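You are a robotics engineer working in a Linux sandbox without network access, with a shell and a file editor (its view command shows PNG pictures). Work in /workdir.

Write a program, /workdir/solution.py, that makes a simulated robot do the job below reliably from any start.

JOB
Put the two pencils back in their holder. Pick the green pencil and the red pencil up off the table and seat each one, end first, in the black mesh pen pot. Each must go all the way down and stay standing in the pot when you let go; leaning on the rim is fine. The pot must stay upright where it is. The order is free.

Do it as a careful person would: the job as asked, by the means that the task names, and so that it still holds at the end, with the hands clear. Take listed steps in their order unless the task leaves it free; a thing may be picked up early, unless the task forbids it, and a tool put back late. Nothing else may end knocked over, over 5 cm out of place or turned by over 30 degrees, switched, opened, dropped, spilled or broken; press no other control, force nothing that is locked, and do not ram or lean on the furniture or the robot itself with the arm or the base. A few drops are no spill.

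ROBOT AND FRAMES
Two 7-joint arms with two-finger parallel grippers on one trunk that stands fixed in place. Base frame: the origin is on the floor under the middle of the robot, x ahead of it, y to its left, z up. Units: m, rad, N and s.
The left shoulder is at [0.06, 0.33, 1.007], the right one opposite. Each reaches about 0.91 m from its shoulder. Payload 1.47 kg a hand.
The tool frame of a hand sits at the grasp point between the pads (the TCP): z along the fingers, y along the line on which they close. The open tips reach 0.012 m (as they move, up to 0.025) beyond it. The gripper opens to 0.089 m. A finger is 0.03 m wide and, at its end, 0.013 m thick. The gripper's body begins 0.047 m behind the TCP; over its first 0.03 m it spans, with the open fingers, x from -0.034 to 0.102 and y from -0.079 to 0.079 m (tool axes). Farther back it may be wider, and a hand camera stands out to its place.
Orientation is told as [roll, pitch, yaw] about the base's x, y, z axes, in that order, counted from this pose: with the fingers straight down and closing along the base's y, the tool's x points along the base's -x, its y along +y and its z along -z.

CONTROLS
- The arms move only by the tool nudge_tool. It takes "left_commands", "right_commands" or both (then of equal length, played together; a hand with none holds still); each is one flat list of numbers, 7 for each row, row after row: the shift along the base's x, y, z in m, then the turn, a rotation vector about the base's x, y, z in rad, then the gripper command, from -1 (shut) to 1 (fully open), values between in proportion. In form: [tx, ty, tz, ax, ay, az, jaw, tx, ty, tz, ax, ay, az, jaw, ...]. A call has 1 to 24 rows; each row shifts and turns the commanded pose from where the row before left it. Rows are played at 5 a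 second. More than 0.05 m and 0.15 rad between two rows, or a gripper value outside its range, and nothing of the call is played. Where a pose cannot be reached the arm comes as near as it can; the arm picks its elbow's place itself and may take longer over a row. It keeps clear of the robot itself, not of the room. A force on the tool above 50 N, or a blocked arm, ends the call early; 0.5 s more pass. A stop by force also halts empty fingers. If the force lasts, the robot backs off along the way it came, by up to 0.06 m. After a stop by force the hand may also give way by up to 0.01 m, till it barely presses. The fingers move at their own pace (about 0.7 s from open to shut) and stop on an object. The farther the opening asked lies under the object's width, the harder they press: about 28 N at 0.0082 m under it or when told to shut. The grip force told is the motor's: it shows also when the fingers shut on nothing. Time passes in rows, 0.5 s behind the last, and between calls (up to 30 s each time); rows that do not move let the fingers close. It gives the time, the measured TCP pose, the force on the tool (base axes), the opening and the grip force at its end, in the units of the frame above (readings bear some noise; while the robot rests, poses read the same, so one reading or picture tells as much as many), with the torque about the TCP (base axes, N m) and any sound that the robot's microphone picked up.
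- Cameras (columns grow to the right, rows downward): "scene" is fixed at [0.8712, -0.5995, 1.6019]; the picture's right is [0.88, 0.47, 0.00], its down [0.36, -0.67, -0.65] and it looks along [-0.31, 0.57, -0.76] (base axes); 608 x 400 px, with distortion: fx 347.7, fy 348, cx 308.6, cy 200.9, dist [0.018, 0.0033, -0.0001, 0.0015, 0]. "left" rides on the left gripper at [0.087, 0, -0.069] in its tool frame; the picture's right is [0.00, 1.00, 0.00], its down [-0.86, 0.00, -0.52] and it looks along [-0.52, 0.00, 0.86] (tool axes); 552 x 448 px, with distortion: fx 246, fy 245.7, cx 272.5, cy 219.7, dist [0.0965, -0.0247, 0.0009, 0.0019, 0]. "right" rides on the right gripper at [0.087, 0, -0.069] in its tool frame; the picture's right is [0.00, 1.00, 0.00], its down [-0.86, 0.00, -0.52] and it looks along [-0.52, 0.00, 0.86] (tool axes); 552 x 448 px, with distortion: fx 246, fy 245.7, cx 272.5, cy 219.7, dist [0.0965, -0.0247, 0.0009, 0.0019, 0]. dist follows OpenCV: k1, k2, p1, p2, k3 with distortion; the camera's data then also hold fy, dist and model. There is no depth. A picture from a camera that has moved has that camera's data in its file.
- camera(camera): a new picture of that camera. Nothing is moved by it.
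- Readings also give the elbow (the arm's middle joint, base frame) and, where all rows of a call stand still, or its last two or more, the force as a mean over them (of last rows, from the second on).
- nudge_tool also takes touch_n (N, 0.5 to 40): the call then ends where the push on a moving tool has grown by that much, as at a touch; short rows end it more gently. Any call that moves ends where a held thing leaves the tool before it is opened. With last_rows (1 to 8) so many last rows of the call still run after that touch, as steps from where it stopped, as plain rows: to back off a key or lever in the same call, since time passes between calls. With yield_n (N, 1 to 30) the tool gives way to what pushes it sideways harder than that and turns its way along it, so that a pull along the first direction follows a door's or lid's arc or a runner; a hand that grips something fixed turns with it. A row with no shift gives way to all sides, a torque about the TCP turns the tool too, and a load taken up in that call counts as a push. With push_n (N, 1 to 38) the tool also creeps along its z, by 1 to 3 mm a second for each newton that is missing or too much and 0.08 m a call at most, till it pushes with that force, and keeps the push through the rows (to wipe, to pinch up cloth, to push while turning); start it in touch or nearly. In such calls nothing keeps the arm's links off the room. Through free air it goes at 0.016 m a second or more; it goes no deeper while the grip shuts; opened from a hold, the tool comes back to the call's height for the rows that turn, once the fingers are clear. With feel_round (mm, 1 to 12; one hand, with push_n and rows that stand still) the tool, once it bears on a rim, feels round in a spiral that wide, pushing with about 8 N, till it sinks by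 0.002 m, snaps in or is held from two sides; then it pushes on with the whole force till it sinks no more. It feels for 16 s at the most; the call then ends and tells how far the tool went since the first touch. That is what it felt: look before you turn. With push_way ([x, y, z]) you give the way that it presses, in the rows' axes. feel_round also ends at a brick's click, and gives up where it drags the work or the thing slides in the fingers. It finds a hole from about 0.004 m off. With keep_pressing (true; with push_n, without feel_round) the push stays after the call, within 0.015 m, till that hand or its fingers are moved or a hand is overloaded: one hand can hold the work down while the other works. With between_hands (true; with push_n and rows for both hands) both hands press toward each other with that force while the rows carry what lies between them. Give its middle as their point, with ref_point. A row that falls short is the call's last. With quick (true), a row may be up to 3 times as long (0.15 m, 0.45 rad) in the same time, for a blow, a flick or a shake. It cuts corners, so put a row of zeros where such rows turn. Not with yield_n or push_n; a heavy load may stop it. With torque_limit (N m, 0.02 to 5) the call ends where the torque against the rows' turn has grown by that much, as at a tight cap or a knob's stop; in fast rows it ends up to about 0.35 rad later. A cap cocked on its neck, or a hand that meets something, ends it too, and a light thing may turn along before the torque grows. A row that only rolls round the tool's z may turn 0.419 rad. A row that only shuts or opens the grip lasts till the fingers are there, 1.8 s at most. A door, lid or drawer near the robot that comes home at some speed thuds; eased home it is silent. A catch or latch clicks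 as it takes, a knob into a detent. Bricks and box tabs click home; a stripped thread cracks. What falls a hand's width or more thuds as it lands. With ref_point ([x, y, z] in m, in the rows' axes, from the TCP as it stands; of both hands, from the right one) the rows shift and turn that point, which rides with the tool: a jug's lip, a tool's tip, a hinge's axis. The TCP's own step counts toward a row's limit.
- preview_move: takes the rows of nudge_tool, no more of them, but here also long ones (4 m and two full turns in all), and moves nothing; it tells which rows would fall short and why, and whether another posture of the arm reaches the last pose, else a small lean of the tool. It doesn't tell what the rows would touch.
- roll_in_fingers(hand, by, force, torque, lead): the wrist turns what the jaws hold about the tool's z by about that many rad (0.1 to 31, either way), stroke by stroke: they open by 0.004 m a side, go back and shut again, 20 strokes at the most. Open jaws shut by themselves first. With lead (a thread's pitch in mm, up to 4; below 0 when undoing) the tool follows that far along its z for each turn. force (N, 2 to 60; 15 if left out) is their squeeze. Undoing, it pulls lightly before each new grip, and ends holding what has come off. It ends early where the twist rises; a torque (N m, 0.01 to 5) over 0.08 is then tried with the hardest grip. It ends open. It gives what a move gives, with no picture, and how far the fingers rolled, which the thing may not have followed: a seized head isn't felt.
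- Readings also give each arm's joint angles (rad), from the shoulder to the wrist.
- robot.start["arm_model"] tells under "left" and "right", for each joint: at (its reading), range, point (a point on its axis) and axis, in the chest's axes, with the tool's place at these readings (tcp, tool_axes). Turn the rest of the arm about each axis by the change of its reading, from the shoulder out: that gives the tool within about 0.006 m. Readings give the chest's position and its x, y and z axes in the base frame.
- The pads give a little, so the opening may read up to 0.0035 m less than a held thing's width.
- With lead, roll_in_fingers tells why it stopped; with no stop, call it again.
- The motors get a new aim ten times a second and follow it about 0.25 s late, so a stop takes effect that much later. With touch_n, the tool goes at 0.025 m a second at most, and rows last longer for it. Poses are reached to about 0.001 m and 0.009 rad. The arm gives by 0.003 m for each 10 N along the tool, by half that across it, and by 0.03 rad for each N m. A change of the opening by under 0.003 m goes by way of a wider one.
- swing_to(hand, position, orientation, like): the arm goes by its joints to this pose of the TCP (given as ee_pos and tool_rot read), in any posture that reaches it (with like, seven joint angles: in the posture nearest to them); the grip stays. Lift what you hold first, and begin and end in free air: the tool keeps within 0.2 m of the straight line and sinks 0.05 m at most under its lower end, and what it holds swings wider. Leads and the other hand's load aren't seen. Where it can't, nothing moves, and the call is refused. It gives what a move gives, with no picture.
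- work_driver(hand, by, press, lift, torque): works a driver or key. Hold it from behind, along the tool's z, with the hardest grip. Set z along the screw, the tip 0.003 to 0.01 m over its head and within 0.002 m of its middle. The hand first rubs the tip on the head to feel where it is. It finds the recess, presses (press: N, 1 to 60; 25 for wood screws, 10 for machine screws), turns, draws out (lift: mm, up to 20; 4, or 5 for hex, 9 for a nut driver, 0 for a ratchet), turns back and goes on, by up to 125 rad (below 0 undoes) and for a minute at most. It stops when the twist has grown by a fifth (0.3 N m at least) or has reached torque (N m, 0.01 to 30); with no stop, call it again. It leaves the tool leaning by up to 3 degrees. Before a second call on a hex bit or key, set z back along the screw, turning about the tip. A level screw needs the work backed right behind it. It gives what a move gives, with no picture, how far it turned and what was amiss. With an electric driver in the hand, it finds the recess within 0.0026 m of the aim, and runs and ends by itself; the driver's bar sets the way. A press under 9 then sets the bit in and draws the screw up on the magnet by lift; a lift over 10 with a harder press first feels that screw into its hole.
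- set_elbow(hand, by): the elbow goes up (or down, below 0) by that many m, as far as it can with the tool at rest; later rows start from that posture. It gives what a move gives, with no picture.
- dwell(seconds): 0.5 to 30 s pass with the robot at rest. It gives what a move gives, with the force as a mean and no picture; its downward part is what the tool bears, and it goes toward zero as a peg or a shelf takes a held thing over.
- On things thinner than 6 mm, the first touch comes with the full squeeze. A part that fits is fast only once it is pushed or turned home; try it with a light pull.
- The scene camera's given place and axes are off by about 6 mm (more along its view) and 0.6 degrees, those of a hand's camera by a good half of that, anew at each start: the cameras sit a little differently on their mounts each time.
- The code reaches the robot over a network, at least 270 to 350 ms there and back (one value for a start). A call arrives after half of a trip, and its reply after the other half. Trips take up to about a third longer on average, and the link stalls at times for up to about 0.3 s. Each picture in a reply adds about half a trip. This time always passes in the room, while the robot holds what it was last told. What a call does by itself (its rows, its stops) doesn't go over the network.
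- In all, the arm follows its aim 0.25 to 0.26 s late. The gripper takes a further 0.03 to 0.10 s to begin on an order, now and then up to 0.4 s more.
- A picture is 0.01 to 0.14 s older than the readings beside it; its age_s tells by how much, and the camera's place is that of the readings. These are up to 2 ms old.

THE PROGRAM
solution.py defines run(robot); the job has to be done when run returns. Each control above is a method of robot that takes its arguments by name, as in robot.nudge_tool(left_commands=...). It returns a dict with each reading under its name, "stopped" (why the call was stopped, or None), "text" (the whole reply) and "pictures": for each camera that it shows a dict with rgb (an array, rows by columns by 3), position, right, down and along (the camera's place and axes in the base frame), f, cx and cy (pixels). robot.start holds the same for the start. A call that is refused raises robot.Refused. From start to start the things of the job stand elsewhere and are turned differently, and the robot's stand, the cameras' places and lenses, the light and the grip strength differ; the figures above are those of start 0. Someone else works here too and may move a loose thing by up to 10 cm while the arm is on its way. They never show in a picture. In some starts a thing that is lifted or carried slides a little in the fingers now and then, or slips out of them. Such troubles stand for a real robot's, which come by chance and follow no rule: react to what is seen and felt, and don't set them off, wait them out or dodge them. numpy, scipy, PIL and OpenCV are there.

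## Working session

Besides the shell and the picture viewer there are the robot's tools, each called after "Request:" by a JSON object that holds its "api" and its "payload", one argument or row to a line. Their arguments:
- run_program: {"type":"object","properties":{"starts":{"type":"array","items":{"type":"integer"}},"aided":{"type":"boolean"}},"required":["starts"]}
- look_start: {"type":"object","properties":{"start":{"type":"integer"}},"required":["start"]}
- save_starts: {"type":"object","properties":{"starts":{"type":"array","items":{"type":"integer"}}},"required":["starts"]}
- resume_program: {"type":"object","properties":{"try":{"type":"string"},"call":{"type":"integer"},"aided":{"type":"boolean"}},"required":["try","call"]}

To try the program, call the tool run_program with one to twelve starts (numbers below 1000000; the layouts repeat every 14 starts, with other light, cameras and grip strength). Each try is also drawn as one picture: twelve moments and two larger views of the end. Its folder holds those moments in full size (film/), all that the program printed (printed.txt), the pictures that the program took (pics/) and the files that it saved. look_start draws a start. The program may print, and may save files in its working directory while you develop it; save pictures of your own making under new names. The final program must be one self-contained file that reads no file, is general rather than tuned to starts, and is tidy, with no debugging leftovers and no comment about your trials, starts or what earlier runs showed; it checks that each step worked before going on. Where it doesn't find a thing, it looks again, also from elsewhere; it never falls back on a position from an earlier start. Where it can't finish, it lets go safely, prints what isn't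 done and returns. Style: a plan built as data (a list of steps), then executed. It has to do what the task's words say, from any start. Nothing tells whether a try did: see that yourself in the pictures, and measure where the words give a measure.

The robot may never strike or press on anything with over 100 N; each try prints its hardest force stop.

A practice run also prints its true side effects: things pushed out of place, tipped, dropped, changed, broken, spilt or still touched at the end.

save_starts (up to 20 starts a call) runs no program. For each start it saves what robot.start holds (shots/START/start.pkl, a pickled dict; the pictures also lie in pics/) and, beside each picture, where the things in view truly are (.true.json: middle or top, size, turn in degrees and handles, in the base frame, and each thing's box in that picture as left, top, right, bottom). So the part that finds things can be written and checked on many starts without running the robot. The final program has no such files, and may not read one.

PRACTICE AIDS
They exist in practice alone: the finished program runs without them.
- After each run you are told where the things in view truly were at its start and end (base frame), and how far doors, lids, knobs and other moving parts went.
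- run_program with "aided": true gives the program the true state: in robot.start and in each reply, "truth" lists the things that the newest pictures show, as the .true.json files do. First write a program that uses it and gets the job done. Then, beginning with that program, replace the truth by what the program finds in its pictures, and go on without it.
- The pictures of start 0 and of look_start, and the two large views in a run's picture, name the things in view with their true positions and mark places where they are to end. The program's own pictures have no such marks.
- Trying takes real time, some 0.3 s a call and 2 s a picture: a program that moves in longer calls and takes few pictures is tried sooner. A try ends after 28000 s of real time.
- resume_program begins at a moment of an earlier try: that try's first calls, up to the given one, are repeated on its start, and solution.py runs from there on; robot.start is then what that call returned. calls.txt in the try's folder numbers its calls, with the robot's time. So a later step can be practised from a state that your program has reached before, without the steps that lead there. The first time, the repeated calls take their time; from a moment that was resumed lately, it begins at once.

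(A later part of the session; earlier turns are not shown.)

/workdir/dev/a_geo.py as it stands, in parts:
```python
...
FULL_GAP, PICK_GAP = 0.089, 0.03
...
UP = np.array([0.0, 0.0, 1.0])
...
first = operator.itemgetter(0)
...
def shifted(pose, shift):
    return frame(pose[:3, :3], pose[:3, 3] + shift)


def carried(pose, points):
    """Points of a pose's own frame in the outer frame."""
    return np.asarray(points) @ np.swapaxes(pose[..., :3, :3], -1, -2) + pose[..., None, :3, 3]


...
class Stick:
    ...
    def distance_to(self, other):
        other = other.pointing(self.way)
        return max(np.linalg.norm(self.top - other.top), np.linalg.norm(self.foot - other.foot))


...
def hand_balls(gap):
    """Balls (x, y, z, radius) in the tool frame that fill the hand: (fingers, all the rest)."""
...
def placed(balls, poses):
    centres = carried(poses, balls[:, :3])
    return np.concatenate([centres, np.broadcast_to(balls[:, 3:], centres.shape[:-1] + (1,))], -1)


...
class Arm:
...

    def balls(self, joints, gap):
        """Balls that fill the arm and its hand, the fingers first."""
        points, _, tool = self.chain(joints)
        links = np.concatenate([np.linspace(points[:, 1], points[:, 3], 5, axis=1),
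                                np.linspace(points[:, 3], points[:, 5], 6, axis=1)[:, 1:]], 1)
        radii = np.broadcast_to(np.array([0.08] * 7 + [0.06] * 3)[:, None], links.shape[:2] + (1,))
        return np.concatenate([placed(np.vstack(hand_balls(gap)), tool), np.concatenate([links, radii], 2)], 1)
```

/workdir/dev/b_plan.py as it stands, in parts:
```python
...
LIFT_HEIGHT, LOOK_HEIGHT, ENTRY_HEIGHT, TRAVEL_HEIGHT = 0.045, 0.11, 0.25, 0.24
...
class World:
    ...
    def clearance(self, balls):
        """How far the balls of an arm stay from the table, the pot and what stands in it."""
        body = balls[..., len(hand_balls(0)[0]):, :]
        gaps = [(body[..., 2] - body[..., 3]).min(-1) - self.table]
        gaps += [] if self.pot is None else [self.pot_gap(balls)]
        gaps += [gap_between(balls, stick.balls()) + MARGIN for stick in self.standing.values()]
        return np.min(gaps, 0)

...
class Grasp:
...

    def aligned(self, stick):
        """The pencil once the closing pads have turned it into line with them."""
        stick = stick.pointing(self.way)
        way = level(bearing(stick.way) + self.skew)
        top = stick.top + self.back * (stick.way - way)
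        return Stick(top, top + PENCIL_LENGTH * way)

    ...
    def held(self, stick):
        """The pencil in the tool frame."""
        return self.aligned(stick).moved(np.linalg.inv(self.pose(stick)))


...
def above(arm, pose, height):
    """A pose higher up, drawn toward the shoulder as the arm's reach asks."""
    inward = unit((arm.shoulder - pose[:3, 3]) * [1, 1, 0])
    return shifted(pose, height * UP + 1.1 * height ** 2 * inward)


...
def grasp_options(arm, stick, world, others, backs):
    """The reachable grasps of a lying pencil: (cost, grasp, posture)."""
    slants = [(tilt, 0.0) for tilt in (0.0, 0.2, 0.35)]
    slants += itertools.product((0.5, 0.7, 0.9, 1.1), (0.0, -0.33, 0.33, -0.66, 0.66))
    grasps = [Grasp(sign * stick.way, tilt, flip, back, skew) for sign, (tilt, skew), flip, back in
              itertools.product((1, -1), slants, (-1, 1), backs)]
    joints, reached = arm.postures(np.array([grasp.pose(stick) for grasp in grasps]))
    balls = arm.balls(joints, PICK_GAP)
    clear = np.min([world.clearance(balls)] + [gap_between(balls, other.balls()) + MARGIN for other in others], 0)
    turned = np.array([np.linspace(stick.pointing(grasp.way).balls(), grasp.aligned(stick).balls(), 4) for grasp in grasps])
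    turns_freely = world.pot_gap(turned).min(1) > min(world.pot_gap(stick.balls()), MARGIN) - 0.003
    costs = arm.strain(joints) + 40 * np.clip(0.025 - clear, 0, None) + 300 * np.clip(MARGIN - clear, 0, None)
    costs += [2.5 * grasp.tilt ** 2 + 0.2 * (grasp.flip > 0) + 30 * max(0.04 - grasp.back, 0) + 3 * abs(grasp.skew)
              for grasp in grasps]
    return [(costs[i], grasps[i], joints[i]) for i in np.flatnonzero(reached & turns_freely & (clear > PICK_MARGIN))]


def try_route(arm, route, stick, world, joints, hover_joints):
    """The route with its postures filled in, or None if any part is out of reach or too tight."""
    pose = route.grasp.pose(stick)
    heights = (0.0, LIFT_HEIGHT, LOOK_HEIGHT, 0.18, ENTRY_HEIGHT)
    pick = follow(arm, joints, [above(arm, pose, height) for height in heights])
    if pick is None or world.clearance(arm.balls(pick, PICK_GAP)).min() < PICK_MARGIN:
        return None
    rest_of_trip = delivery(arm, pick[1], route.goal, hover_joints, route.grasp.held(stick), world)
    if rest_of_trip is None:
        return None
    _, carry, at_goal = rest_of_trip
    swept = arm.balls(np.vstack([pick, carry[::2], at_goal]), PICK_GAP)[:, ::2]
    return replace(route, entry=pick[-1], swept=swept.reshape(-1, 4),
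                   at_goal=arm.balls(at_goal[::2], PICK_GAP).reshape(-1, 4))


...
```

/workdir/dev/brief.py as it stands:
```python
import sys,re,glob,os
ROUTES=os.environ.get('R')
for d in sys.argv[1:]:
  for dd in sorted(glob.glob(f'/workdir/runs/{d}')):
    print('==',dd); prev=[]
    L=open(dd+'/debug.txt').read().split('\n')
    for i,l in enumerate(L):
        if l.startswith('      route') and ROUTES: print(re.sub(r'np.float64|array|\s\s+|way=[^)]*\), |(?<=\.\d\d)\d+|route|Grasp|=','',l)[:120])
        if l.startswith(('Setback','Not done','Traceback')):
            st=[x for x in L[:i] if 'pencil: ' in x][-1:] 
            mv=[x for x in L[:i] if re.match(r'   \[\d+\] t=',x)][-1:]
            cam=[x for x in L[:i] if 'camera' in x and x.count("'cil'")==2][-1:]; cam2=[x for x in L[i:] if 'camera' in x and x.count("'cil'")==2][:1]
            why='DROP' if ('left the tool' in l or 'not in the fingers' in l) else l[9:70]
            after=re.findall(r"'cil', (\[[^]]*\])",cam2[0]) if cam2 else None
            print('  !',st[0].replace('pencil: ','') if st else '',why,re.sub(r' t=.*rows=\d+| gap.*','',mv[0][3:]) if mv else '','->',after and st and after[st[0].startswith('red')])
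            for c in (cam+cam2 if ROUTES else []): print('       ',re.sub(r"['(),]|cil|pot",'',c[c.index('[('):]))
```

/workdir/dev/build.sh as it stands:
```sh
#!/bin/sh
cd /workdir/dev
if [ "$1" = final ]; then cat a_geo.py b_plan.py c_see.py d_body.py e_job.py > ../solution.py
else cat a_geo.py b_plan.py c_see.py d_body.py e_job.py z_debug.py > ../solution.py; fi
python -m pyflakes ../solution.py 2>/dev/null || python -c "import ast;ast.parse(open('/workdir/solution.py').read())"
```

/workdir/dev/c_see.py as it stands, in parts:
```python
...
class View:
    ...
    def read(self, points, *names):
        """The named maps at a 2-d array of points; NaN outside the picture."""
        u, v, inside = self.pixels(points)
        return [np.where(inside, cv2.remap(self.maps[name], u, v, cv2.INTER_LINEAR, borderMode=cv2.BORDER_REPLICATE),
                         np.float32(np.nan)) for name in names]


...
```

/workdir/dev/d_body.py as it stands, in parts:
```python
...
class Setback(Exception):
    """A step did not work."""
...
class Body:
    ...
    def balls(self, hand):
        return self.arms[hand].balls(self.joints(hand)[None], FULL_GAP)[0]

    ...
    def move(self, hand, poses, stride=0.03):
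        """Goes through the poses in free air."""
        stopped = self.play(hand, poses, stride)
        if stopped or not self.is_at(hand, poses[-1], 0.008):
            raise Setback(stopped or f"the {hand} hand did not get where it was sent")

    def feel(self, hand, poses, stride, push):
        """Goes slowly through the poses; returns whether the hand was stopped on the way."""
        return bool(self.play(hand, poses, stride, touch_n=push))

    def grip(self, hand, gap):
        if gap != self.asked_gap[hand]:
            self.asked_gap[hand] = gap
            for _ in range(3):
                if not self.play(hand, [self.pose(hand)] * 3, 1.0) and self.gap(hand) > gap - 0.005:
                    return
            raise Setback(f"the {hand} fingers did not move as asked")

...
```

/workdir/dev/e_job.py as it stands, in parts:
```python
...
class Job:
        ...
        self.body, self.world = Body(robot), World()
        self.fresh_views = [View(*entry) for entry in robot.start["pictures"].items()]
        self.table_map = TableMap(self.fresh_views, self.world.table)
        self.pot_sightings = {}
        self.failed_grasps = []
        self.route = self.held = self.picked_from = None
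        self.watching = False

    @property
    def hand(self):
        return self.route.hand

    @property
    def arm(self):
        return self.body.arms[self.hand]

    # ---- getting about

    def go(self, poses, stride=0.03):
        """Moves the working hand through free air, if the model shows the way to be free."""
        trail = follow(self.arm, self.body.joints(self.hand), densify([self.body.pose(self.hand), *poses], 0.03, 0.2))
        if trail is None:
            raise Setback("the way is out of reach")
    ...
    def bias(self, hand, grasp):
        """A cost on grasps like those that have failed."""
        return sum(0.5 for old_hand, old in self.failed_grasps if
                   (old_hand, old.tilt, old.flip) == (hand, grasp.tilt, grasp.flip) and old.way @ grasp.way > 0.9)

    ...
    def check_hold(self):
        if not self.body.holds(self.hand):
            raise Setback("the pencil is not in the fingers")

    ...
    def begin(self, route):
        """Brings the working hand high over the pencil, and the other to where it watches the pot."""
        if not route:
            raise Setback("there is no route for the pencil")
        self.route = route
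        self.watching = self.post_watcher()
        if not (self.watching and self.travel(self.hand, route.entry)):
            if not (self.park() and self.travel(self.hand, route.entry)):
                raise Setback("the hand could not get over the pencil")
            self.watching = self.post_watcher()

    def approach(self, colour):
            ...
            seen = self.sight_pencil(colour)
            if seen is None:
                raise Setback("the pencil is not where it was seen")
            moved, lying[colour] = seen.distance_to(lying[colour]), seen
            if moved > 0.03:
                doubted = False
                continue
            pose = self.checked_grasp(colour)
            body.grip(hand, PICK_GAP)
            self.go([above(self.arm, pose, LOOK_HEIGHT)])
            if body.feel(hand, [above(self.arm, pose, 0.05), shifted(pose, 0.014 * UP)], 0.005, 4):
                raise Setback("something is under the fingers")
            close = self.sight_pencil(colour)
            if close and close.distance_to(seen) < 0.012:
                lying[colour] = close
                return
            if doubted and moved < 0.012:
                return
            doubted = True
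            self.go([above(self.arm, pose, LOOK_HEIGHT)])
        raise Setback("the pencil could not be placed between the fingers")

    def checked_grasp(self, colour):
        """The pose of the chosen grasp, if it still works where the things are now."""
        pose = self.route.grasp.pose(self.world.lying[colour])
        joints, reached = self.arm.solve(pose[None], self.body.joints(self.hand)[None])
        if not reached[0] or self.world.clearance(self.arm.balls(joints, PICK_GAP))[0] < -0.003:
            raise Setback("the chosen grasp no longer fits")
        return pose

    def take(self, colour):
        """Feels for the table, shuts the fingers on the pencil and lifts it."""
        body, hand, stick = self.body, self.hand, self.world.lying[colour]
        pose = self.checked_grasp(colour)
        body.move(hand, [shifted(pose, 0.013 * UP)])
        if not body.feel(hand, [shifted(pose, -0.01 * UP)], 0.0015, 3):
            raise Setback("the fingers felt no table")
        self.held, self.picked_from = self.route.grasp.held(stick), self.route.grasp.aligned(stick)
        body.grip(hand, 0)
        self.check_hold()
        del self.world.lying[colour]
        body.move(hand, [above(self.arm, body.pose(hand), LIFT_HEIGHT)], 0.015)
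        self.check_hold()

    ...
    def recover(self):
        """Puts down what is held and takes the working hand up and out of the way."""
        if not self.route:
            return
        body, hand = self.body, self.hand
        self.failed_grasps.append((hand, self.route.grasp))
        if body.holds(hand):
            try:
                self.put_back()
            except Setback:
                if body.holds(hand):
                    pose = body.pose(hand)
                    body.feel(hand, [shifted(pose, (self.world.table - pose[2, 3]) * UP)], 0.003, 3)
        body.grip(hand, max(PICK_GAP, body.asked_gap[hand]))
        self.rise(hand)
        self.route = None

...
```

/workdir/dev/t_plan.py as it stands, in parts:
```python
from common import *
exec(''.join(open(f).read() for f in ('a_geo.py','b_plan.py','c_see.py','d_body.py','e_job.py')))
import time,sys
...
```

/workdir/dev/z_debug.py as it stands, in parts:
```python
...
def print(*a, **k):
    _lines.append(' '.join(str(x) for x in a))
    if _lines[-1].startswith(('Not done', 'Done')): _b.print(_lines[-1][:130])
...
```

```bash
cd /workdir; python dev/brief.py '009_*'
```

```text
== /workdir/runs/009_start30
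  ! green approach the chosen grasp no longer fits [16] [0.7981, 0.0326, 0.8993] -> [0.847, 0.033, 0.764]
  ! green approach the chosen grasp no longer fits [27] [0.7867, 0.0169, 0.8981] -> [0.847, 0.033, 0.764]
  ! green approach the chosen grasp no longer fits [38] [0.7873, 0.0156, 0.898] -> [0.847, 0.033, 0.764]
  ! green take DROP [59] [0.7917, 0.005, 0.7956] -> [0.85, 0.029, 0.764]
== /workdir/runs/009_start31
  ! green carry DROP [51] [0.7002, 0.0067, 0.933] -> [0.712, 0.023, 0.764]
  ! green carry DROP [78] [0.7139, -0.0154, 0.9679] -> [0.695, 0.036, 0.764]
== /workdir/runs/009_start32
== /workdir/runs/009_start33
== /workdir/runs/009_start34
  ! red carry DROP [30] [0.7414, -0.2973, 0.9074] -> [0.722, -0.373, 0.764]
  ! green carry DROP [90] [0.7862, 0.0143, 0.9942] -> [0.819, 0.008, 0.764]
  ! green carry DROP [151] [0.7059, -0.0774, 0.9601] -> [0.676, -0.014, 0.764]
  ! green take DROP [173] [0.682, -0.0629, 0.8335] -> [0.673, -0.017, 0.764]
== /workdir/runs/009_start35
  ! red take DROP [19] [0.7811, -0.2848, 0.8338] -> [0.815, -0.318, 0.764]
== /workdir/runs/009_start36
  ! green carry DROP [17] [0.6991, 0.2221, 0.9444] -> [0.698, 0.208, 0.764]
  ! green take DROP [53] [0.69, 0.253, 0.8301] -> [0.694, 0.211, 0.764]
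  ! green carry DROP [92] [0.7127, 0.2348, 0.9117] -> [0.7, 0.207, 0.764]
  ! green take DROP [118] [0.7016, 0.2508, 0.8304] -> [0.7, 0.21, 0.764]
  ! red carry DROP [186] [0.7233, -0.146, 0.8928] -> [0.73, -0.116, 0.764]
== /workdir/runs/009_start37
== /workdir/runs/009_start38
== /workdir/runs/009_start39
== /workdir/runs/009_start40
  ! green carry DROP [17] [0.7049, 0.1764, 0.9196] -> [0.7, 0.167, 0.764]
  ! green take DROP [39] [0.675, 0.2151, 0.8327] -> [0.695, 0.17, 0.764]
== /workdir/runs/009_start41
```

```bash
cd /workdir; awk '/green pencil: choose/{c++} c>=2 && c<=4' runs/009_start30/debug.txt | grep -v "find_pot\|find_standing\| red " | cut -c1-210 | sed 's/np.float64//g' | head -90
```

```text
green pencil: choose_seat
      route right Grasp(way=array([0.9666, 0.2564, 0.    ]), tilt=0.5, flip=1, back=0.04, skew=0.33) Seat(heading=(1.4077346206188703), lean=0.25, aside=0.0)
   [25] t=53.8 swing_to left rows=0 [0.5049, 0.1644, 1.0366] gap 0.089 0.2 F [-0.2, -0.6, 0.4] q [ 0.19 -0.35  0.09  2.39  0.48  0.63  2.37]  
   [26] t=57.4 swing_to right rows=0 [0.7377, -0.0072, 1.0386] gap 0.0888 0.1 F [-0.6, -0.8, -0.6] q [ 0.39  0.63  0.06  1.14  0.06  0.87 -0.19]  
green pencil: approach
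   [27] t=59.7 nudge_tool right rows=6 [0.7867, 0.0169, 0.8981] gap 0.0888 0.1 F [-0.1, -0.7, -0.5] q [ 0.4   0.99  0.05  0.94  0.04  0.72 -0.2 ]  
   [28] camera right [('cil', [0.847, 0.033, 0.764], 15.0, 108), ('pot', [0.676, 0.02, 0.809], 20.0, 0), ('cil', [0.827, -0.281, 0.764], -46.0, 0)]
   [29] camera left [('cil', [0.847, 0.033, 0.764], 15.0, 108), ('pot', [0.676, 0.02, 0.809], 20.0, 0), ('cil', [0.827, -0.281, 0.764], -46.0, 0)]
      find_lying right green 0.92 [0.8563 0.0356] 15
Setback: the chosen grasp no longer fits
   [30] t=62.9 nudge_tool right rows=6 [0.7735, 0.009, 1.0205] gap 0.0888 0.0 F [0.2, -0.1, -0.7] q [ 0.4   0.87  0.05  0.79  0.04  0.99 -0.18]  
   [31] t=64.3 swing_to left rows=0 [0.5169, 0.1531, 1.0075] gap 0.089 0.0 F [-0.5, -0.2, 1.4] q [ 0.23 -0.24  0.08  2.33  0.36  0.63  2.48]  
   [32] t=68.0 swing_to right rows=0 [0.4728, -0.0313, 1.0065] gap 0.0888 0.0 F [0.6, 0.4, 0.0] q [ 0.74 -0.17 -0.06  2.27 -0.34  0.62 -2.5 ]  
   [33] camera left [('cil', [0.847, 0.033, 0.764], 15.0, 108), ('pot', [0.676, 0.02, 0.809], 20.0, 0), ('cil', [0.827, -0.281, 0.764], -46.0, 0)]
   [34] camera right [('cil', [0.847, 0.033, 0.764], 15.0, 108), ('pot', [0.676, 0.02, 0.809], 20.0, 0), ('cil', [0.827, -0.281, 0.764], -46.0, 0)]
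   [35] camera scene [('cil', [0.847, 0.033, 0.764], 15.0, 108), ('pot', [0.676, 0.02, 0.809], 20.0, 0), ('cil', [0.827, -0.281, 0.764], -46.0, 0)]
      find_lying left green 0.96 [0.8453 0.0346] 15
      find_lying right green 0.56 [0.8405 0.0326] 15
      find_lying scene green 0.85 [0.8643 0.0182] 15
green pencil: choose_seat
      route right Grasp(way=array([0.9669, 0.255 , 0.    ]), tilt=0.5, flip=1, back=0.04, skew=0.33) Seat(heading=(1.4077346206188703), lean=0.25, aside=0.0)
   [36] t=79.0 swing_to left rows=0 [0.5051, 0.1645, 1.0368] gap 0.089 0.1 F [-0.9, -0.1, 0.3] q [ 0.18 -0.36  0.1   2.4   0.48  0.62  2.37]  
   [37] t=82.6 swing_to right rows=0 [0.7374, -0.0074, 1.0395] gap 0.0888 0.0 F [0.3, -0.3, 1.3] q [ 0.41  0.63  0.02  1.14  0.08  0.87 -0.2 ]  
green pencil: approach
   [38] t=84.8 nudge_tool right rows=6 [0.7873, 0.0156, 0.898] gap 0.0888 0.1 F [-0.2, -0.1, -0.6] q [ 0.41  0.99  0.03  0.93  0.08  0.74 -0.21]  
   [39] camera right [('cil', [0.847, 0.033, 0.764], 15.0, 108), ('pot', [0.676, 0.02, 0.809], 20.0, 0), ('cil', [0.827, -0.281, 0.764], -46.0, 0)]
   [40] camera left [('cil', [0.847, 0.033, 0.764], 15.0, 108), ('pot', [0.676, 0.02, 0.809], 20.0, 0), ('cil', [0.827, -0.281, 0.764], -46.0, 0)]
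      find_lying right green 0.91 [0.8561 0.0356] 15
Setback: the chosen grasp no longer fits
   [41] t=88.2 nudge_tool right rows=6 [0.7757, 0.0097, 1.0204] gap 0.0888 0.2 F [-0.7, -0.5, -0.6] q [ 0.41  0.9   0.03  0.74  0.06  1.01 -0.18]  
   [42] t=89.6 swing_to left rows=0 [0.5171, 0.1538, 1.0077] gap 0.089 0.0 F [-0.8, 0.7, 0.4] q [ 0.22 -0.24  0.08  2.33  0.35  0.64  2.48]  
   [43] t=93.4 swing_to right rows=0 [0.4727, -0.0308, 1.0075] gap 0.0888 0.2 F [-0.4, 0.0, 0.5] q [ 0.75 -0.17 -0.06  2.27 -0.34  0.62 -2.49]  
   [44] camera left [('cil', [0.847, 0.033, 0.764], 15.0, 108), ('pot', [0.676, 0.02, 0.809], 20.0, 0), ('cil', [0.827, -0.281, 0.764], -46.0, 0)]
   [45] camera right [('cil', [0.847, 0.033, 0.764], 15.0, 108), ('pot', [0.676, 0.02, 0.809], 20.0, 0), ('cil', [0.827, -0.281, 0.764], -46.0, 0)]
   [46] camera scene [('cil', [0.847, 0.033, 0.764], 15.0, 108), ('pot', [0.676, 0.02, 0.809], 20.0, 0), ('cil', [0.827, -0.281, 0.764], -46.0, 0)]
      find_lying left green 0.96 [0.8453 0.0346] 15
      find_lying right green 0.58 [0.8387 0.0314] 15
      find_lying scene green 0.86 [0.8643 0.0182] 16
green pencil: choose_seat
      route right Grasp(way=array([0.9667, 0.2561, 0.    ]), tilt=0.7, flip=-1, back=0.04, skew=0.66) Seat(heading=(0.9664977478223207), lean=0.25, aside=0.0)
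   [47] t=104.9 swing_to left rows=0 [0.5047, 0.1641, 1.0356] gap 0.089 0.0 F [0.0, 0.6, 0.5] q [ 0.18 -0.35  0.1   2.4   0.48  0.62  2.37]  
   [48] t=111.4 swing_to right rows=0 [0.7362, -0.0108, 1.0386] gap 0.0888 0.0 F [-0.7, 0.2, 0.5] q [0.19 0.56 0.24 1.35 0.36 0.66 2.36]  
green pencil: approach
   [49] t=113.5 nudge_tool right rows=6 [0.7843, 0.0115, 0.9024] gap 0.0888 0.0 F [0.0, 0.2, 0.9] q [0.22 0.91 0.26 1.16 0.34 0.51 2.3 ]  
   [50] camera right [('cil', [0.847, 0.033, 0.764], 15.0, 108), ('pot', [0.676, 0.02, 0.809], 20.0, 0), ('cil', [0.827, -0.281, 0.764], -46.0, 0)]
   [51] camera left [('cil', [0.847, 0.033, 0.764], 15.0, 108), ('pot', [0.676, 0.02, 0.809], 20.0, 0), ('cil', [0.827, -0.281, 0.764], -46.0, 0)]
      find_lying right green 0.89 [0.8477 0.0282] 15
   [52] t=116.8 nudge_tool right rows=3 [0.7843, 0.0113, 0.9007] gap 0.0296 0.0 F [0.6, -0.2, -1.1] q [0.22 0.91 0.26 1.17 0.34 0.51 2.3 ]  
   [53] t=117.9 nudge_tool right rows=1 [0.7878, 0.0064, 0.899] gap 0.0296 0.0 F [0.6, -0.1, 0.4] q [0.22 0.92 0.26 1.14 0.34 0.53 2.29]  
   [54] t=122.9 nudge_tool right rows=21 [0.8016, 0.0119, 0.8016] gap 0.0296 0.0 F [-0.5, -0.3, 0.6] q [0.23 1.16 0.28 1.   0.35 0.44 2.21]  
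   [55] camera right [('cil', [0.847, 0.033, 0.764], 15.0, 108), ('pot', [0.676, 0.02, 0.809], 20.0, 0), ('cil', [0.827, -0.281, 0.764], -46.0, 0)]
   [56] camera left [('cil', [0.847, 0.033, 0.764], 15.0, 108), ('pot', [0.676, 0.02, 0.809], 20.0, 0), ('cil', [0.827, -0.281, 0.764], -46.0, 0)]
      find_lying right green 0.85 [0.8393 0.0218] 16
green pencil: take
   [57] t=125.3 nudge_tool right rows=1 [0.7913, 0.0043, 0.8011] gap 0.0296 0.2 F [-0.6, -0.1, -0.3] q [0.2  1.11 0.31 1.1  0.37 0.41 2.17]  
   [58] t=127.8 nudge_tool right rows=15 [0.791, 0.0052, 0.7938] gap 0.0296 0.5 F [0.3, 0.6, 0.6] q [0.2  1.12 0.31 1.1  0.37 0.4  2.16] stopped in row 8 (right hand): the force on the tool changed by as much a
   [59] t=129.6 nudge_tool right rows=3 [0.7917, 0.005, 0.7956] gap 0.0001 20.6 F [0.3, 0.1, 2.6] q [0.2  1.12 0.31 1.1  0.37 0.4  2.16]  
Setback: the pencil is not in the fingers
   [60] t=131.4 nudge_tool right rows=3 [0.7907, 0.0047, 0.7941] gap 0.0301 0.1 F [0.3, 0.1, -0.4] q [0.2  1.12 0.31 1.1  0.37 0.4  2.15]  
   [61] t=134.4 nudge_tool right rows=10 [0.7423, -0.0186, 1.0205] gap 0.0301 0.1 F [0.0, 0.7, 0.2] q [0.18 0.59 0.24 1.35 0.4  0.66 2.3 ]  
   [62] t=136.4 nudge_tool right rows=3 [0.7423, -0.0183, 1.0206] gap 0.0887 0.2 F [0.4, 0.4, 0.0] q [0.18 0.59 0.24 1.35 0.4  0.66 2.3 ]  
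   [63] t=137.8 swing_to left rows=0 [0.5178, 0.1541, 1.0077] gap 0.089 0.0 F [0.4, -0.1, 0.1] q [ 0.22 -0.24  0.09  2.33  0.36  0.63  2.47]  
   [64] t=141.5 swing_to right rows=0 [0.4527, -0.4305, 1.1454] gap 0.0887 0.0 F [0.1, -0.3, -0.3] q [-0.22 -0.25 -0.02  1.8  -0.    1.55  0.  ]  
   [65] t=145.4 swing_to right rows=0 [0.4742, -0.0299, 1.0074] gap 0.0887 0.0 F [-1.0, 0.0, 0.4] q [ 0.67 -0.16  0.01  2.26 -0.31  0.62 -2.52]  
   [66] camera left [('cil', [0.85, 0.029, 0.764], 19.0, 68), ('pot', [0.676, 0.02, 0.809], 20.0, 0), ('cil', [0.827, -0.281, 0.764], -46.0, 0)]
   [67] camera right [('cil', [0.85, 0.029, 0.764], 19.0, 68), ('pot', [0.676, 0.02, 0.809], 20.0, 0), ('cil', [0.827, -0.281, 0.764], -46.0, 0)]
   [68] camera scene [('cil', [0.85, 0.029, 0.764], 19.0, 68), ('pot', [0.676, 0.02, 0.809], 20.0, 0), ('cil', [0.827, -0.281, 0.764], -46.0, 0)]
      find_lying left green 0.97 [0.8472 0.0312] 18
      find_lying right green 0.57 [0.8446 0.0289] 19
      find_lying scene green 0.82 [0.8674 0.0145] 19
```

```bash
cd /workdir; sed -n '/\[27\] t=/,/Setback/p' runs/009_start30/debug.txt | grep find_pot; grep -B12 -m2 "route right" runs/009_start30/debug.txt | grep find_pot | tail -3; cat > dev/t_look.py <<'E'
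import re,glob,numpy as np,sys
rows=[]
for f in sorted(glob.glob('/workdir/runs/00[789]_*/debug.txt')+glob.glob('/workdir/runs/01*/debug.txt')):
    L=open(f).read().split('\n'); step=''; 
    for l in L:
        m=re.match(r'(\w+) pencil: (\w+)',l)
        if m: col,step=m.groups()
        if l.startswith('Setback'): step=''
        m=re.match(r'\s+route (\w+) Grasp\(way=array\(\[([^\]]*)\]\), tilt=([\d.]+), flip=(-?1), back=([\d.]+), skew=(-?[\d.]+)',l)
        if m: way=np.array(eval(m[2]))[:2]; tilt,flip,back,skew=map(float,m.groups()[2:]); hand=m[1]
        m=re.match(r'   \[\d+\] t=.*? \[([^\]]*)\]',l)
        if m: z=eval(m[1])[2]
        m=re.match(r'   \[\d+\] camera (\w+) (.*)',l)
        if m and m[1]==globals().get('hand'): tr=[t for t in eval(m[2]) if t[0]=='cil']
        m=re.match(r'\s+find_lying (\w+) (\w+) ([\d.]+) \[([^\]]*)\] (-?\d+)',l)
        if m and step=='approach' and tr and float(m[3])>.33:
            p=np.array([float(x) for x in m[4].split()]); a=np.radians(float(m[5]))
            t=min(tr,key=lambda t:np.linalg.norm(np.array(t[1][:2])-p))
            if np.linalg.norm(np.array(t[1][:2])-p)>.04: continue
            def gp(p,a):
                w=np.array([np.cos(a),np.sin(a)]); w*=np.sign(w@way); return p-(0.086-back)*w,w
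            g,w=gp(p,a); gt,wt=gp(np.array(t[1][:2]),np.radians(t[2])); e=g-gt
            rows.append((z<0.84,tilt,flip,abs(skew),1000*e@wt,1000*(e@[-wt[1],wt[0]])))
R=np.array(rows,float)
for close in (0,1):
  for name,sel in (('tilt<.4',R[:,1]<.4),('tilt>=.5 flip-1',(R[:,1]>.4)&(R[:,2]<0)),('tilt>=.5 flip1',(R[:,1]>.4)&(R[:,2]>0)),('skew',R[:,3]>0)):
    r=R[sel&(R[:,0]==close)]
    if len(r): print('close' if close else 'high ',name,len(r),'along mean %.1f sd %.1f max %.1f | lat sd %.1f max %.1f'%(r[:,4].mean(),r[:,4].std(),abs(r[:,4]).max(),np.sqrt((r[:,5]**2).mean()),abs(r[:,5]).max()))
E
python dev/t_look.py
```

```text
      find_pot left 0.52 [0.664 0.024]
      find_pot left 0.51 [0.664 0.026]
      find_pot right 0.61 [0.664 0.018]
      find_pot scene 0.62 [0.688 0.002]
high  tilt<.4 112 along mean 2.0 sd 12.8 max 126.9 | lat sd 6.3 max 62.6
high  tilt>=.5 flip-1 18 along mean 0.8 sd 5.6 max 8.9 | lat sd 2.1 max 4.8
high  tilt>=.5 flip1 16 along mean 6.7 sd 3.5 max 9.9 | lat sd 2.1 max 4.3
high  skew 19 along mean 4.8 sd 4.0 max 9.7 | lat sd 1.6 max 4.8
close tilt<.4 101 along mean -0.9 sd 7.2 max 22.2 | lat sd 2.2 max 7.3
close tilt>=.5 flip-1 10 along mean -8.1 sd 14.8 max 25.1 | lat sd 3.2 max 9.6
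close tilt>=.5 flip1 11 along mean 5.1 sd 5.9 max 13.4 | lat sd 1.8 max 4.2
close skew 14 along mean -5.2 sd 13.1 max 25.1 | lat sd 2.7 max 9.6
```

```bash
cd /workdir; sed -i 's/^R=np.array(rows,float)/R=np.array(rows,float); print(R[abs(R[:,4])>30]); R=R[abs(R[:,4])<30]/' dev/t_look.py; python dev/t_look.py
```

```text
[[  0.           0.          -1.           0.         126.92793329
   62.56734157]]
high  tilt<.4 111 along mean 0.9 sd 4.8 max 12.0 | lat sd 2.3 max 7.3
high  tilt>=.5 flip-1 18 along mean 0.8 sd 5.6 max 8.9 | lat sd 2.1 max 4.8
high  tilt>=.5 flip1 16 along mean 6.7 sd 3.5 max 9.9 | lat sd 2.1 max 4.3
high  skew 19 along mean 4.8 sd 4.0 max 9.7 | lat sd 1.6 max 4.8
close tilt<.4 101 along mean -0.9 sd 7.2 max 22.2 | lat sd 2.2 max 7.3
close tilt>=.5 flip-1 10 along mean -8.1 sd 14.8 max 25.1 | lat sd 3.2 max 9.6
close tilt>=.5 flip1 11 along mean 5.1 sd 5.9 max 13.4 | lat sd 1.8 max 4.2
close skew 14 along mean -5.2 sd 13.1 max 25.1 | lat sd 2.7 max 9.6
```

```bash
cd /workdir; for d in runs/00[789]_*; do n=$(grep -c "^Setback.*left the tool" $d/debug.txt); f=$(grep -o "gap 0.00[5-8][0-9]* [0-9.]*" $d/debug.txt | awk '{s+=$3;g+=$2;n++} END{printf "%.1f %.4f", s/n,g/n}'); p=$(grep -c "pencil: take" $d/debug.txt); echo "$f drops=$n picks=$p ${d#runs/}"; done | sort -n | column -c 200; grep -h "^Setback.*left the tool" runs/009_start36/debug.txt | cut -c1-300 | head -3
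```

```text
Setback: stopped in row 13 (left hand): the held thing left the tool; the commanded pose is now the measured one
Setback: stopped in row 8 (left hand): the held thing left the tool; the commanded pose is now the measured one
Setback: stopped in row 1 (right hand): the held thing left the tool; the commanded pose is now the measured onebash: column: command not found
```

```bash
cd /workdir; for d in runs/00[789]_*; do n=$(grep -c "^Setback.*left the tool" $d/debug.txt); f=$(grep -o "gap 0.00[5-8][0-9]* [0-9.]*" $d/debug.txt | awk '{s+=$3;g+=$2;n++} END{printf "%.1f", s/n}'); p=$(grep -c "pencil: take" $d/debug.txt); echo "F$f:$n/$p(${d##*start})"; done | sort | tr '\n' ' '; echo; grep -B4 "^Setback.*left the tool" runs/009_start36/debug.txt | grep "nudge\|Setback" | cut -c1-120
```

```text
F20.2:3/7(36) F22.8:0/2(16) F22.8:0/2(22) F24.8:0/3(35) F24.8:3/7(34) F25.7:0/3(30) F25.8:1/5(11) F26.3:1/3(28) F26.5:2/4(2) F26.7:1/4(24) F27.6:0/2(39) F27.6:0/4(26) F27.6:1/4(40) F27.6:2/7(10) F27.7:0/2(17) F27.7:0/3(38) F27.7:1/3(20) F27.7:2/4(31) F27.7:3/5(25) F27.8:0/2(19) F27.8:0/2(33) F27.8:0/2(9) F27.8:0/3(23) F27.8:2/3(21) F27.8:2/6(14) F27.9:0/2(18) F27.9:0/2(29) F27.9:0/2(32) F27.9:0/2(41) F27.9:1/3(27) F28.1:0/2(15) F28.1:0/2(37) 
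   [17] t=45.7 nudge_tool left rows=24 [0.6991, 0.2221, 0.9444] gap 0.0002 18.0 F [-0.6, 0.3, -1.0] q [-0.06  0.3   0.23
Setback: stopped in row 13 (left hand): the held thing left the tool; the commanded pose is now the measured one
   [92] t=201.1 nudge_tool left rows=15 [0.7127, 0.2348, 0.9117] gap 0.0001 17.4 F [0.0, 0.1, 0.2] q [0.01 0.52 0.12 1.5
Setback: stopped in row 8 (left hand): the held thing left the tool; the commanded pose is now the measured one
   [185] t=426.2 nudge_tool right rows=21 [0.7233, -0.1466, 0.8925] gap 0.0001 17.1 F [0.1, -0.8, 0.9] q [ 0.31  0.51 -0
   [186] t=427.3 nudge_tool right rows=21 [0.7233, -0.146, 0.8928] gap 0.0001 17.2 F [0.2, 0.9, 0.0] q [ 0.3   0.51 -0.0
Setback: stopped in row 1 (right hand): the held thing left the tool; the commanded pose is now the measured one
```

```bash
cd /workdir/dev; python - <<'E'
def rep(a,b):
    global s
    assert s.count(a)==1,a
    s=s.replace(a,b)
s=open('a_geo.py').read()
rep('''    centres = carried(poses, balls[:, :3])
    return np.concatenate([centres, np.broadcast_to(balls[:, 3:], centres.shape[:-1] + (1,))], -1)
''','''    centres = carried(poses, balls[..., :3])
    return np.concatenate([centres, np.broadcast_to(balls[..., 3:], centres.shape[:-1] + (1,))], -1)
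''')
rep('''    def balls(self, joints, gap):
        """Balls that fill the arm and its hand, the fingers first."""
''','''    def balls(self, joints, gaps):
        """Balls that fill the arm and its hand, the fingers first; one gap for all postures, or one each."""
''')
rep('''        return np.concatenate([placed(np.vstack(hand_balls(gap)), tool), np.concatenate([links, radii], 2)], 1)
''','''        hands = np.array([np.vstack(hand_balls(gap)) for gap in np.atleast_1d(gaps)])
        return np.concatenate([placed(hands, tool), np.concatenate([links, radii], 2)], 1)
''')
open('a_geo.py','w').write(s)
s=open('b_plan.py').read()
rep('''    def aligned(self, stick):
''','''    @property
    def gap(self):
        """The opening with which the fingers come down astride the pencil."""
        return PICK_GAP + 0.024 * abs(self.skew)

    def aligned(self, stick):
''')
rep('''    balls = arm.balls(joints, PICK_GAP)
    clear = np.min(''','''    balls = arm.balls(joints, [grasp.gap for grasp in grasps])
    clear = np.min(''')
rep('''world.clearance(arm.balls(pick, PICK_GAP)).min()''','''world.clearance(arm.balls(pick, route.grasp.gap)).min()''')
open('b_plan.py','w').write(s)
s=open('e_job.py').read()
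rep('''        return sum(0.5 for old_hand, old in self.failed_grasps if
''','''        return sum(cost for old_hand, old, cost in self.failed_grasps if
''')
rep('''        self.failed_grasps.append((hand, self.route.grasp))
''','''        self.failed_grasps.append((hand, self.route.grasp, 0.3 if self.held else 1.0))
''')
rep('''        self.route = route
        self.watching''','''        self.route, self.held = route, None
        self.watching''')
rep('''            body.grip(hand, PICK_GAP)
            self.go([above(self.arm, pose, LOOK_HEIGHT)])
''','''            body.grip(hand, grasp.gap)
            self.go([above(self.arm, pose, LOOK_HEIGHT)])
''')
rep('''            if close and close.distance_to(seen) < 0.012:
                lying[colour] = close
                return
            if doubted and moved < 0.012:
                return
''','''            if (close and close.distance_to(seen) < 0.015) or (doubted and moved < 0.012):
                return
''')
rep('''self.arm.balls(joints, PICK_GAP))[0] < -0.003''','''self.arm.balls(joints, self.route.grasp.gap))[0] < -0.003''')
rep('''        body, hand, stick = self.body, self.hand, self.world.lying[colour]
        pose = self.checked_grasp(colour)
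        body.move(hand, [shifted(pose, 0.013 * UP)])
        if not body.feel(hand, [shifted(pose, -0.01 * UP)], 0.0015, 3):
            raise Setback("the fingers felt no table")
        self.held, self.picked_from = self.route.grasp.held(stick), self.route.grasp.aligned(stick)
        body.grip(hand, 0)
        self.check_hold()
''','''        body, hand, grasp, stick = self.body, self.hand, self.route.grasp, self.world.lying[colour]
        if not body.feel(hand, [shifted(grasp.pose(stick), -0.01 * UP)], 0.0015, 3):
            raise Setback("the fingers felt no table")
        body.grip(hand, 0)
        self.check_hold()
        self.held, self.picked_from = grasp.held(stick), grasp.aligned(stick)
''')
open('e_job.py','w').write(s)
E
grep -n "def grip" -A8 d_body.py; ./build.sh; (python t_mc.py move 1 60 > /tmp/mc1 & python t_mc.py drop 2 60 > /tmp/mc2 & python t_plan.py > /tmp/mc3; wait); cat /tmp/mc1 /tmp/mc2; grep -c . /tmp/mc3; grep "NONE\|RELAY" /tmp/mc3
```

```text
68:    def grip(self, hand, gap):
69-        if gap != self.asked_gap[hand]:
70-            self.asked_gap[hand] = gap
71-            for _ in range(3):
72-                if not self.play(hand, [self.pose(hand)] * 3, 1.0) and self.gap(hand) > gap - 0.005:
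73-                    return
74-            raise Setback(f"the {hand} fingers did not move as asked")
75-
76-    def can_follow(self, hand, poses):
move {'direct': 54, 'relay': 6, 'none': 0}
drop {'direct': 56, 'relay': 4, 'none': 0}
29
10 green RELAY left tilt 0.2 flip 1 back 0.04 skew 0.0 rest [ 0.69 -0.06] -1.6 10.2s
```

```bash
cd /workdir/dev; python - <<'E'
def rep(a,b):
    global s
    assert s.count(a)==1,a
    s=s.replace(a,b)
s=open('e_job.py').read()
rep('''        self.failed_grasps.append((hand, self.route.grasp, 0.3 if self.held else 1.0))
''','''        never_lifted = self.route.colour in self.world.lying
        self.failed_grasps.append((hand, self.route.grasp, 1.0 if never_lifted else 0.3))
''')
rep('''        self.route, self.held = route, None
''','''        self.route = route
''')
rep('''        body.grip(hand, 0)
        self.check_hold()
        self.held, self.picked_from = grasp.held(stick), grasp.aligned(stick)
''','''        self.held, self.picked_from = grasp.held(stick), grasp.aligned(stick)
        body.grip(hand, 0)
        self.check_hold()
''')
open('e_job.py','w').write(s)
E
./build.sh
```

```text
(no output)
```

Request:
{"api": "run_program", "payload": {
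  "starts": [42,43,44,45,46,47,48,49,50,51,52,53],
  "aided": true
}}

```text
start 42: the program ran to its end; ended at 185 s after 79 calls; force stops 0; side effects: none; picture: runs/010_start42/film.png
truly, at the start (base frame, m): pencil middle [0.756, 0.19, 0.764], turned -33.0 degrees; pen pot middle [0.689, 0.055, 0.809], turned 91.0 degrees; pencil middle [0.815, -0.253, 0.764], turned 40.0 degrees
truly, at the end (base frame, m): pencil middle [0.703, 0.046, 0.835], turned 171.0 degrees; pen pot middle [0.689, 0.055, 0.809], turned 91.0 degrees; pencil middle [0.704, 0.062, 0.836], turned -178.0 degrees
truly, parts that move: corner rounder lever turns from 0 (shut) to 16 (open) degrees: -0 at the start, -0 to -0 on the way, -0 at the end; corner rounder punch slides from 0 (shut) to 7 (open) mm: -0 at the start, -0 to -0 on the way, -0 at the end; punch pliers handle turns from 0 (shut) to 19 (open) degrees: -0 at the start, -0 to -0 on the way, -0 at the end; finished flipbook cover turns from 0 (shut) to 160 (open) degrees: -0 at the start, -0 to -0 on the way, -0 at the end; finished flipbook flap turns from -8 (shut) to 150 (open) degrees: -0 at the start, -0 to -0 on the way, -0 at the end
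Done: both pencils stand in the pot.

start 43: the program ran to its end; ended at 180 s after 74 calls; force stops 0; side effects: none; picture: runs/010_start43/film.png
truly, at the start (base frame, m): pencil middle [0.551, 0.291, 0.764], turned -99.0 degrees; pen pot middle [0.699, 0.185, 0.809], turned -32.0 degrees; pencil middle [0.659, -0.175, 0.764], turned -2.0 degrees
truly, at the end (base frame, m): pencil middle [0.713, 0.181, 0.835], turned 174.0 degrees; pen pot middle [0.699, 0.185, 0.809], turned -32.0 degrees; pencil middle [0.716, 0.188, 0.836], turned -6.0 degrees
truly, parts that move: corner rounder lever turns from 0 (shut) to 16 (open) degrees: -0 at the start, -0 to -0 on the way, -0 at the end; finished flipbook cover turns from 0 (shut) to 160 (open) degrees: -0 at the start, -0 to -0 on the way, -0 at the end; corner rounder punch slides from 0 (shut) to 7 (open) mm: -0 at the start, -0 to -0 on the way, -0 at the end; punch pliers handle turns from 0 (shut) to 19 (open) degrees: -0 at the start, -0 to -0 on the way, -0 at the end; finished flipbook flap turns from -8 (shut) to 150 (open) degrees: -0 at the start, -0 to -0 on the way, -0 at the end
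Done: both pencils stand in the pot.

start 44: the program ran to its end; ended at 303 s after 126 calls; force stops 0; side effects: none; picture: runs/010_start44/film.png
truly, at the start (base frame, m): pencil middle [0.869, 0.117, 0.764], turned 16.0 degrees; pen pot middle [0.676, 0.02, 0.809], turned 20.0 degrees; pencil middle [0.827, -0.281, 0.764], turned -46.0 degrees
truly, at the end (base frame, m): pencil middle [0.687, 0.007, 0.835], turned 150.0 degrees; pen pot middle [0.676, 0.02, 0.809], turned 20.0 degrees; pencil middle [0.692, 0.017, 0.835], turned 146.0 degrees
truly, parts that move: corner rounder lever turns from 0 (shut) to 16 (open) degrees: -0 at the start, -0 to -0 on the way, -0 at the end; corner rounder punch slides from 0 (shut) to 7 (open) mm: -0 at the start, -0 to -0 on the way, -0 at the end; finished flipbook cover turns from 0 (shut) to 160 (open) degrees: -0 at the start, -0 to -0 on the way, -0 at the end; punch pliers handle turns from 0 (shut) to 19 (open) degrees: -0 at the start, -0 to -0 on the way, -0 at the end; closure flap turns from 0 (shut) to 178 (open) degrees: 163 at the start, 163 to 163 on the way, 163 at the end; finished flipbook flap turns from -8 (shut) to 150 (open) degrees: -0 at the start, -0 to -0 on the way, -0 at the end
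Done: both pencils stand in the pot.

start 45: the program ran to its end; ended at 203 s after 69 calls; force stops 0; side effects: none; picture: runs/010_start45/film.png
truly, at the start (base frame, m): pencil middle [0.687, 0.066, 0.764], turned -54.0 degrees; pen pot middle [0.784, -0.25, 0.809], turned 135.0 degrees; pencil middle [0.765, -0.416, 0.764], turned 94.0 degrees
truly, at the end (base frame, m): pencil middle [0.788, -0.235, 0.835], turned -123.0 degrees; pen pot middle [0.784, -0.25, 0.809], turned 135.0 degrees; pencil middle [0.835, -0.429, 0.764], turned 94.0 degrees
truly, parts that move: punch pliers handle turns from 0 (shut) to 19 (open) degrees: -0 at the start, -0 to -0 on the way, -0 at the end; closure flap turns from 0 (shut) to 178 (open) degrees: 163 at the start, 163 to 163 on the way, 163 at the end; black flipbook cover turns from 0 (shut) to 178 (open) degrees: -0 at the start, -0 to -0 on the way, -0 at the end; finished flipbook cover turns from 0 (shut) to 160 (open) degrees: -0 at the start, -0 to -0 on the way, -0 at the end; finished flipbook flap turns from -8 (shut) to 150 (open) degrees: -0 at the start, -0 to -0 on the way, -0 at the end; corner rounder lever turns from 0 (shut) to 16 (open) degrees: -0 at the start, -0 to -0 on the way, -0 at the end
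Not done: the red pencil is not in the pot

start 46: the program ran to its end; ended at 209 s after 92 calls; force stops 0; side effects: none; picture: runs/010_start46/film.png
truly, at the start (base frame, m): pencil middle [0.657, 0.25, 0.764], turned 74.0 degrees; pen pot middle [0.633, -0.003, 0.809], turned 16.0 degrees; pencil middle [0.678, -0.301, 0.764], turned 87.0 degrees
truly, at the end (base frame, m): pencil middle [0.651, -0.003, 0.836], turned -26.0 degrees; pen pot middle [0.633, -0.003, 0.809], turned 16.0 degrees; pencil middle [0.645, -0.019, 0.836], turned 167.0 degrees
truly, parts that move: corner rounder lever turns from 0 (shut) to 16 (open) degrees: -0 at the start, -0 to -0 on the way, -0 at the end; punch pliers handle turns from 0 (shut) to 19 (open) degrees: -0 at the start, -0 to -0 on the way, -0 at the end; closure flap turns from 0 (shut) to 178 (open) degrees: 163 at the start, 163 to 163 on the way, 163 at the end
Done: both pencils stand in the pot.

start 47: the program ran to its end; ended at 166 s after 70 calls; force stops 0; side effects: none; picture: runs/010_start47/film.png
truly, at the start (base frame, m): pencil middle [0.711, 0.044, 0.764], turned -178.0 degrees; pen pot middle [0.681, -0.048, 0.809], turned -154.0 degrees; pencil middle [0.58, -0.066, 0.764], turned -87.0 degrees
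truly, at the end (base frame, m): pencil middle [0.687, -0.073, 0.836], turned -51.0 degrees; pen pot middle [0.682, -0.055, 0.809], turned -152.0 degrees; pencil middle [0.698, -0.062, 0.836], turned -43.0 degrees
truly, parts that move: corner rounder lever turns from 0 (shut) to 16 (open) degrees: -0 at the start, -0 to -0 on the way, -0 at the end; corner rounder punch slides from 0 (shut) to 7 (open) mm: -0 at the start, -0 to -0 on the way, -0 at the end; finished flipbook cover turns from 0 (shut) to 160 (open) degrees: -0 at the start, -0 to -0 on the way, -0 at the end; finished flipbook flap turns from -8 (shut) to 150 (open) degrees: -0 at the start, -0 to -0 on the way, -0 at the end
Done: both pencils stand in the pot.

start 48: the program ran to its end; ended at 196 s after 84 calls; force stops 0; side effects: none; picture: runs/010_start48/film.png
truly, at the start (base frame, m): pencil middle [0.798, 0.051, 0.764], turned -49.0 degrees; pen pot middle [0.815, -0.165, 0.809], turned -41.0 degrees; pencil middle [0.686, -0.3, 0.764], turned 87.0 degrees
truly, at the end (base frame, m): pencil middle [0.83, -0.158, 0.835], turned -174.0 degrees; pen pot middle [0.815, -0.165, 0.809], turned -41.0 degrees; pencil middle [0.83, -0.166, 0.835], turned -173.0 degrees
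truly, parts that move: corner rounder lever turns from 0 (shut) to 16 (open) degrees: -0 at the start, -0 to -0 on the way, -0 at the end; punch pliers handle turns from 0 (shut) to 19 (open) degrees: -0 at the start, -0 to -0 on the way, -0 at the end; closure flap turns from 0 (shut) to 178 (open) degrees: 163 at the start, 163 to 163 on the way, 163 at the end; finished flipbook cover turns from 0 (shut) to 160 (open) degrees: -0 at the start, -0 to -0 on the way, -0 at the end; finished flipbook flap turns from -8 (shut) to 150 (open) degrees: -0 at the start, -0 to -0 on the way, -0 at the end
Done: both pencils stand in the pot.

start 49: the program ran to its end; ended at 227 s after 94 calls; force stops 0; side effects: none; picture: runs/010_start49/film.png
truly, at the start (base frame, m): pencil middle [0.828, 0.205, 0.764], turned 54.0 degrees; pen pot middle [0.677, -0.076, 0.809], turned 87.0 degrees; pencil middle [0.816, -0.319, 0.764], turned 133.0 degrees
truly, at the end (base frame, m): pencil middle [0.694, -0.071, 0.836], turned -131.0 degrees; pen pot middle [0.677, -0.076, 0.809], turned 87.0 degrees; pencil middle [0.684, -0.062, 0.836], turned 57.0 degrees
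truly, parts that move: punch pliers handle turns from 0 (shut) to 19 (open) degrees: -0 at the start, -0 to -0 on the way, -0 at the end; finished flipbook cover turns from 0 (shut) to 160 (open) degrees: -0 at the start, -0 to -0 on the way, -0 at the end; finished flipbook flap turns from -8 (shut) to 150 (open) degrees: -0 at the start, -0 to -0 on the way, -0 at the end; closure flap turns from 0 (shut) to 178 (open) degrees: 163 at the start, 163 to 163 on the way, 163 at the end; white flipbook page turns from 0 (shut) to 125 (open) degrees: -0 at the start, -0 to -0 on the way, -0 at the end; corner rounder lever turns from 0 (shut) to 16 (open) degrees: -0 at the start, -0 to -0 on the way, -0 at the end; corner rounder punch slides from 0 (shut) to 7 (open) mm: -0 at the start, -0 to -0 on the way, -0 at the end
Done: both pencils stand in the pot.

start 50: the program ran to its end; ended at 440 s after 189 calls; force stops 0; side effects: none; picture: runs/010_start50/film.png
truly, at the start (base frame, m): pencil middle [0.634, 0.236, 0.764], turned -35.0 degrees; pen pot middle [0.78, 0.13, 0.809], turned 24.0 degrees; pencil middle [0.673, -0.357, 0.764], turned -143.0 degrees
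truly, at the end (base frame, m): pencil middle [0.792, 0.119, 0.835], turned 163.0 degrees; pen pot middle [0.78, 0.13, 0.809], turned 24.0 degrees; pencil middle [0.797, 0.13, 0.836], turned -11.0 degrees
truly, parts that move: corner rounder lever turns from 0 (shut) to 16 (open) degrees: -0 at the start, -0 to -0 on the way, -0 at the end; punch pliers handle turns from 0 (shut) to 19 (open) degrees: -0 at the start, -0 to -0 on the way, -0 at the end; closure flap turns from 0 (shut) to 178 (open) degrees: 163 at the start, 163 to 163 on the way, 163 at the end; finished flipbook cover turns from 0 (shut) to 160 (open) degrees: -0 at the start, -0 to -0 on the way, -0 at the end; finished flipbook flap turns from -8 (shut) to 150 (open) degrees: -0 at the start, -0 to -0 on the way, -0 at the end
Done: both pencils stand in the pot.

start 51: the program ran to its end; ended at 184 s after 70 calls; force stops 0; side effects: none; picture: runs/010_start51/film.png
truly, at the start (base frame, m): pencil middle [0.605, 0.185, 0.764], turned -101.0 degrees; pen pot middle [0.68, -0.018, 0.809], turned -154.0 degrees; pencil middle [0.709, -0.446, 0.764], turned 64.0 degrees
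truly, at the end (base frame, m): pencil middle [0.691, -0.029, 0.835], turned 144.0 degrees; pen pot middle [0.68, -0.018, 0.809], turned -154.0 degrees; pencil middle [0.695, -0.023, 0.835], turned 144.0 degrees
truly, parts that move: corner rounder lever turns from 0 (shut) to 16 (open) degrees: -0 at the start, -0 to -0 on the way, -0 at the end; punch pliers handle turns from 0 (shut) to 19 (open) degrees: -0 at the start, -0 to -0 on the way, -0 at the end; closure flap turns from 0 (shut) to 178 (open) degrees: 163 at the start, 163 to 163 on the way, 163 at the end
Done: both pencils stand in the pot.

start 52: the program ran to its end; ended at 298 s after 117 calls; force stops 0; side effects: none; picture: runs/010_start52/film.png
truly, at the start (base frame, m): pencil middle [0.816, 0.239, 0.764], turned 35.0 degrees; pen pot middle [0.861, -0.162, 0.809], turned -10.0 degrees; pencil middle [0.735, -0.225, 0.764], turned -124.0 degrees
truly, at the end (base frame, m): pencil middle [0.876, -0.158, 0.834], turned -161.0 degrees; pen pot middle [0.861, -0.162, 0.809], turned -10.0 degrees; pencil middle [0.918, -0.155, 0.764], turned 137.0 degrees
truly, parts that move: corner rounder lever turns from 0 (shut) to 16 (open) degrees: -0 at the start, -0 to -0 on the way, -0 at the end; punch pliers handle turns from 0 (shut) to 19 (open) degrees: -0 at the start, -0 to -0 on the way, -0 at the end; finished flipbook cover turns from 0 (shut) to 160 (open) degrees: -0 at the start, -0 to -0 on the way, -0 at the end; finished flipbook flap turns from -8 (shut) to 150 (open) degrees: -0 at the start, -0 to -0 on the way, -0 at the end; closure flap turns from 0 (shut) to 178 (open) degrees: 163 at the start, 163 to 163 on the way, 163 at the end; corner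 rounder punch slides from 0 (shut) to 7 (open) mm: -0 at the start, -0 to -0 on the way, -0 at the end
Not done: the red pencil is not in the pot

start 53: the program ran to its end; ended at 206 s after 86 calls; force stops 0; side effects: none; picture: runs/010_start53/film.png
truly, at the start (base frame, m): pencil middle [0.69, 0.08, 0.764], turned 154.0 degrees; pen pot middle [0.687, -0.147, 0.809], turned -6.0 degrees; pencil middle [0.571, -0.121, 0.764], turned 62.0 degrees
truly, at the end (base frame, m): pencil middle [0.706, -0.154, 0.837], turned 14.0 degrees; pen pot middle [0.687, -0.147, 0.809], turned -6.0 degrees; pencil middle [0.701, -0.141, 0.835], turned -158.0 degrees
truly, parts that move: corner rounder lever turns from 0 (shut) to 16 (open) degrees: -0 at the start, -0 to -0 on the way, -0 at the end; finished flipbook cover turns from 0 (shut) to 160 (open) degrees: -0 at the start, -0 to -0 on the way, -0 at the end; finished flipbook flap turns from -8 (shut) to 150 (open) degrees: -0 at the start, -0 to -0 on the way, -0 at the end; punch pliers handle turns from 0 (shut) to 19 (open) degrees: -0 at the start, -0 to -0 on the way, -0 at the end; corner rounder punch slides from 0 (shut) to 7 (open) mm: -0 at the start, -0 to -0 on the way, -0 at the end
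Done: both pencils stand in the pot.
```

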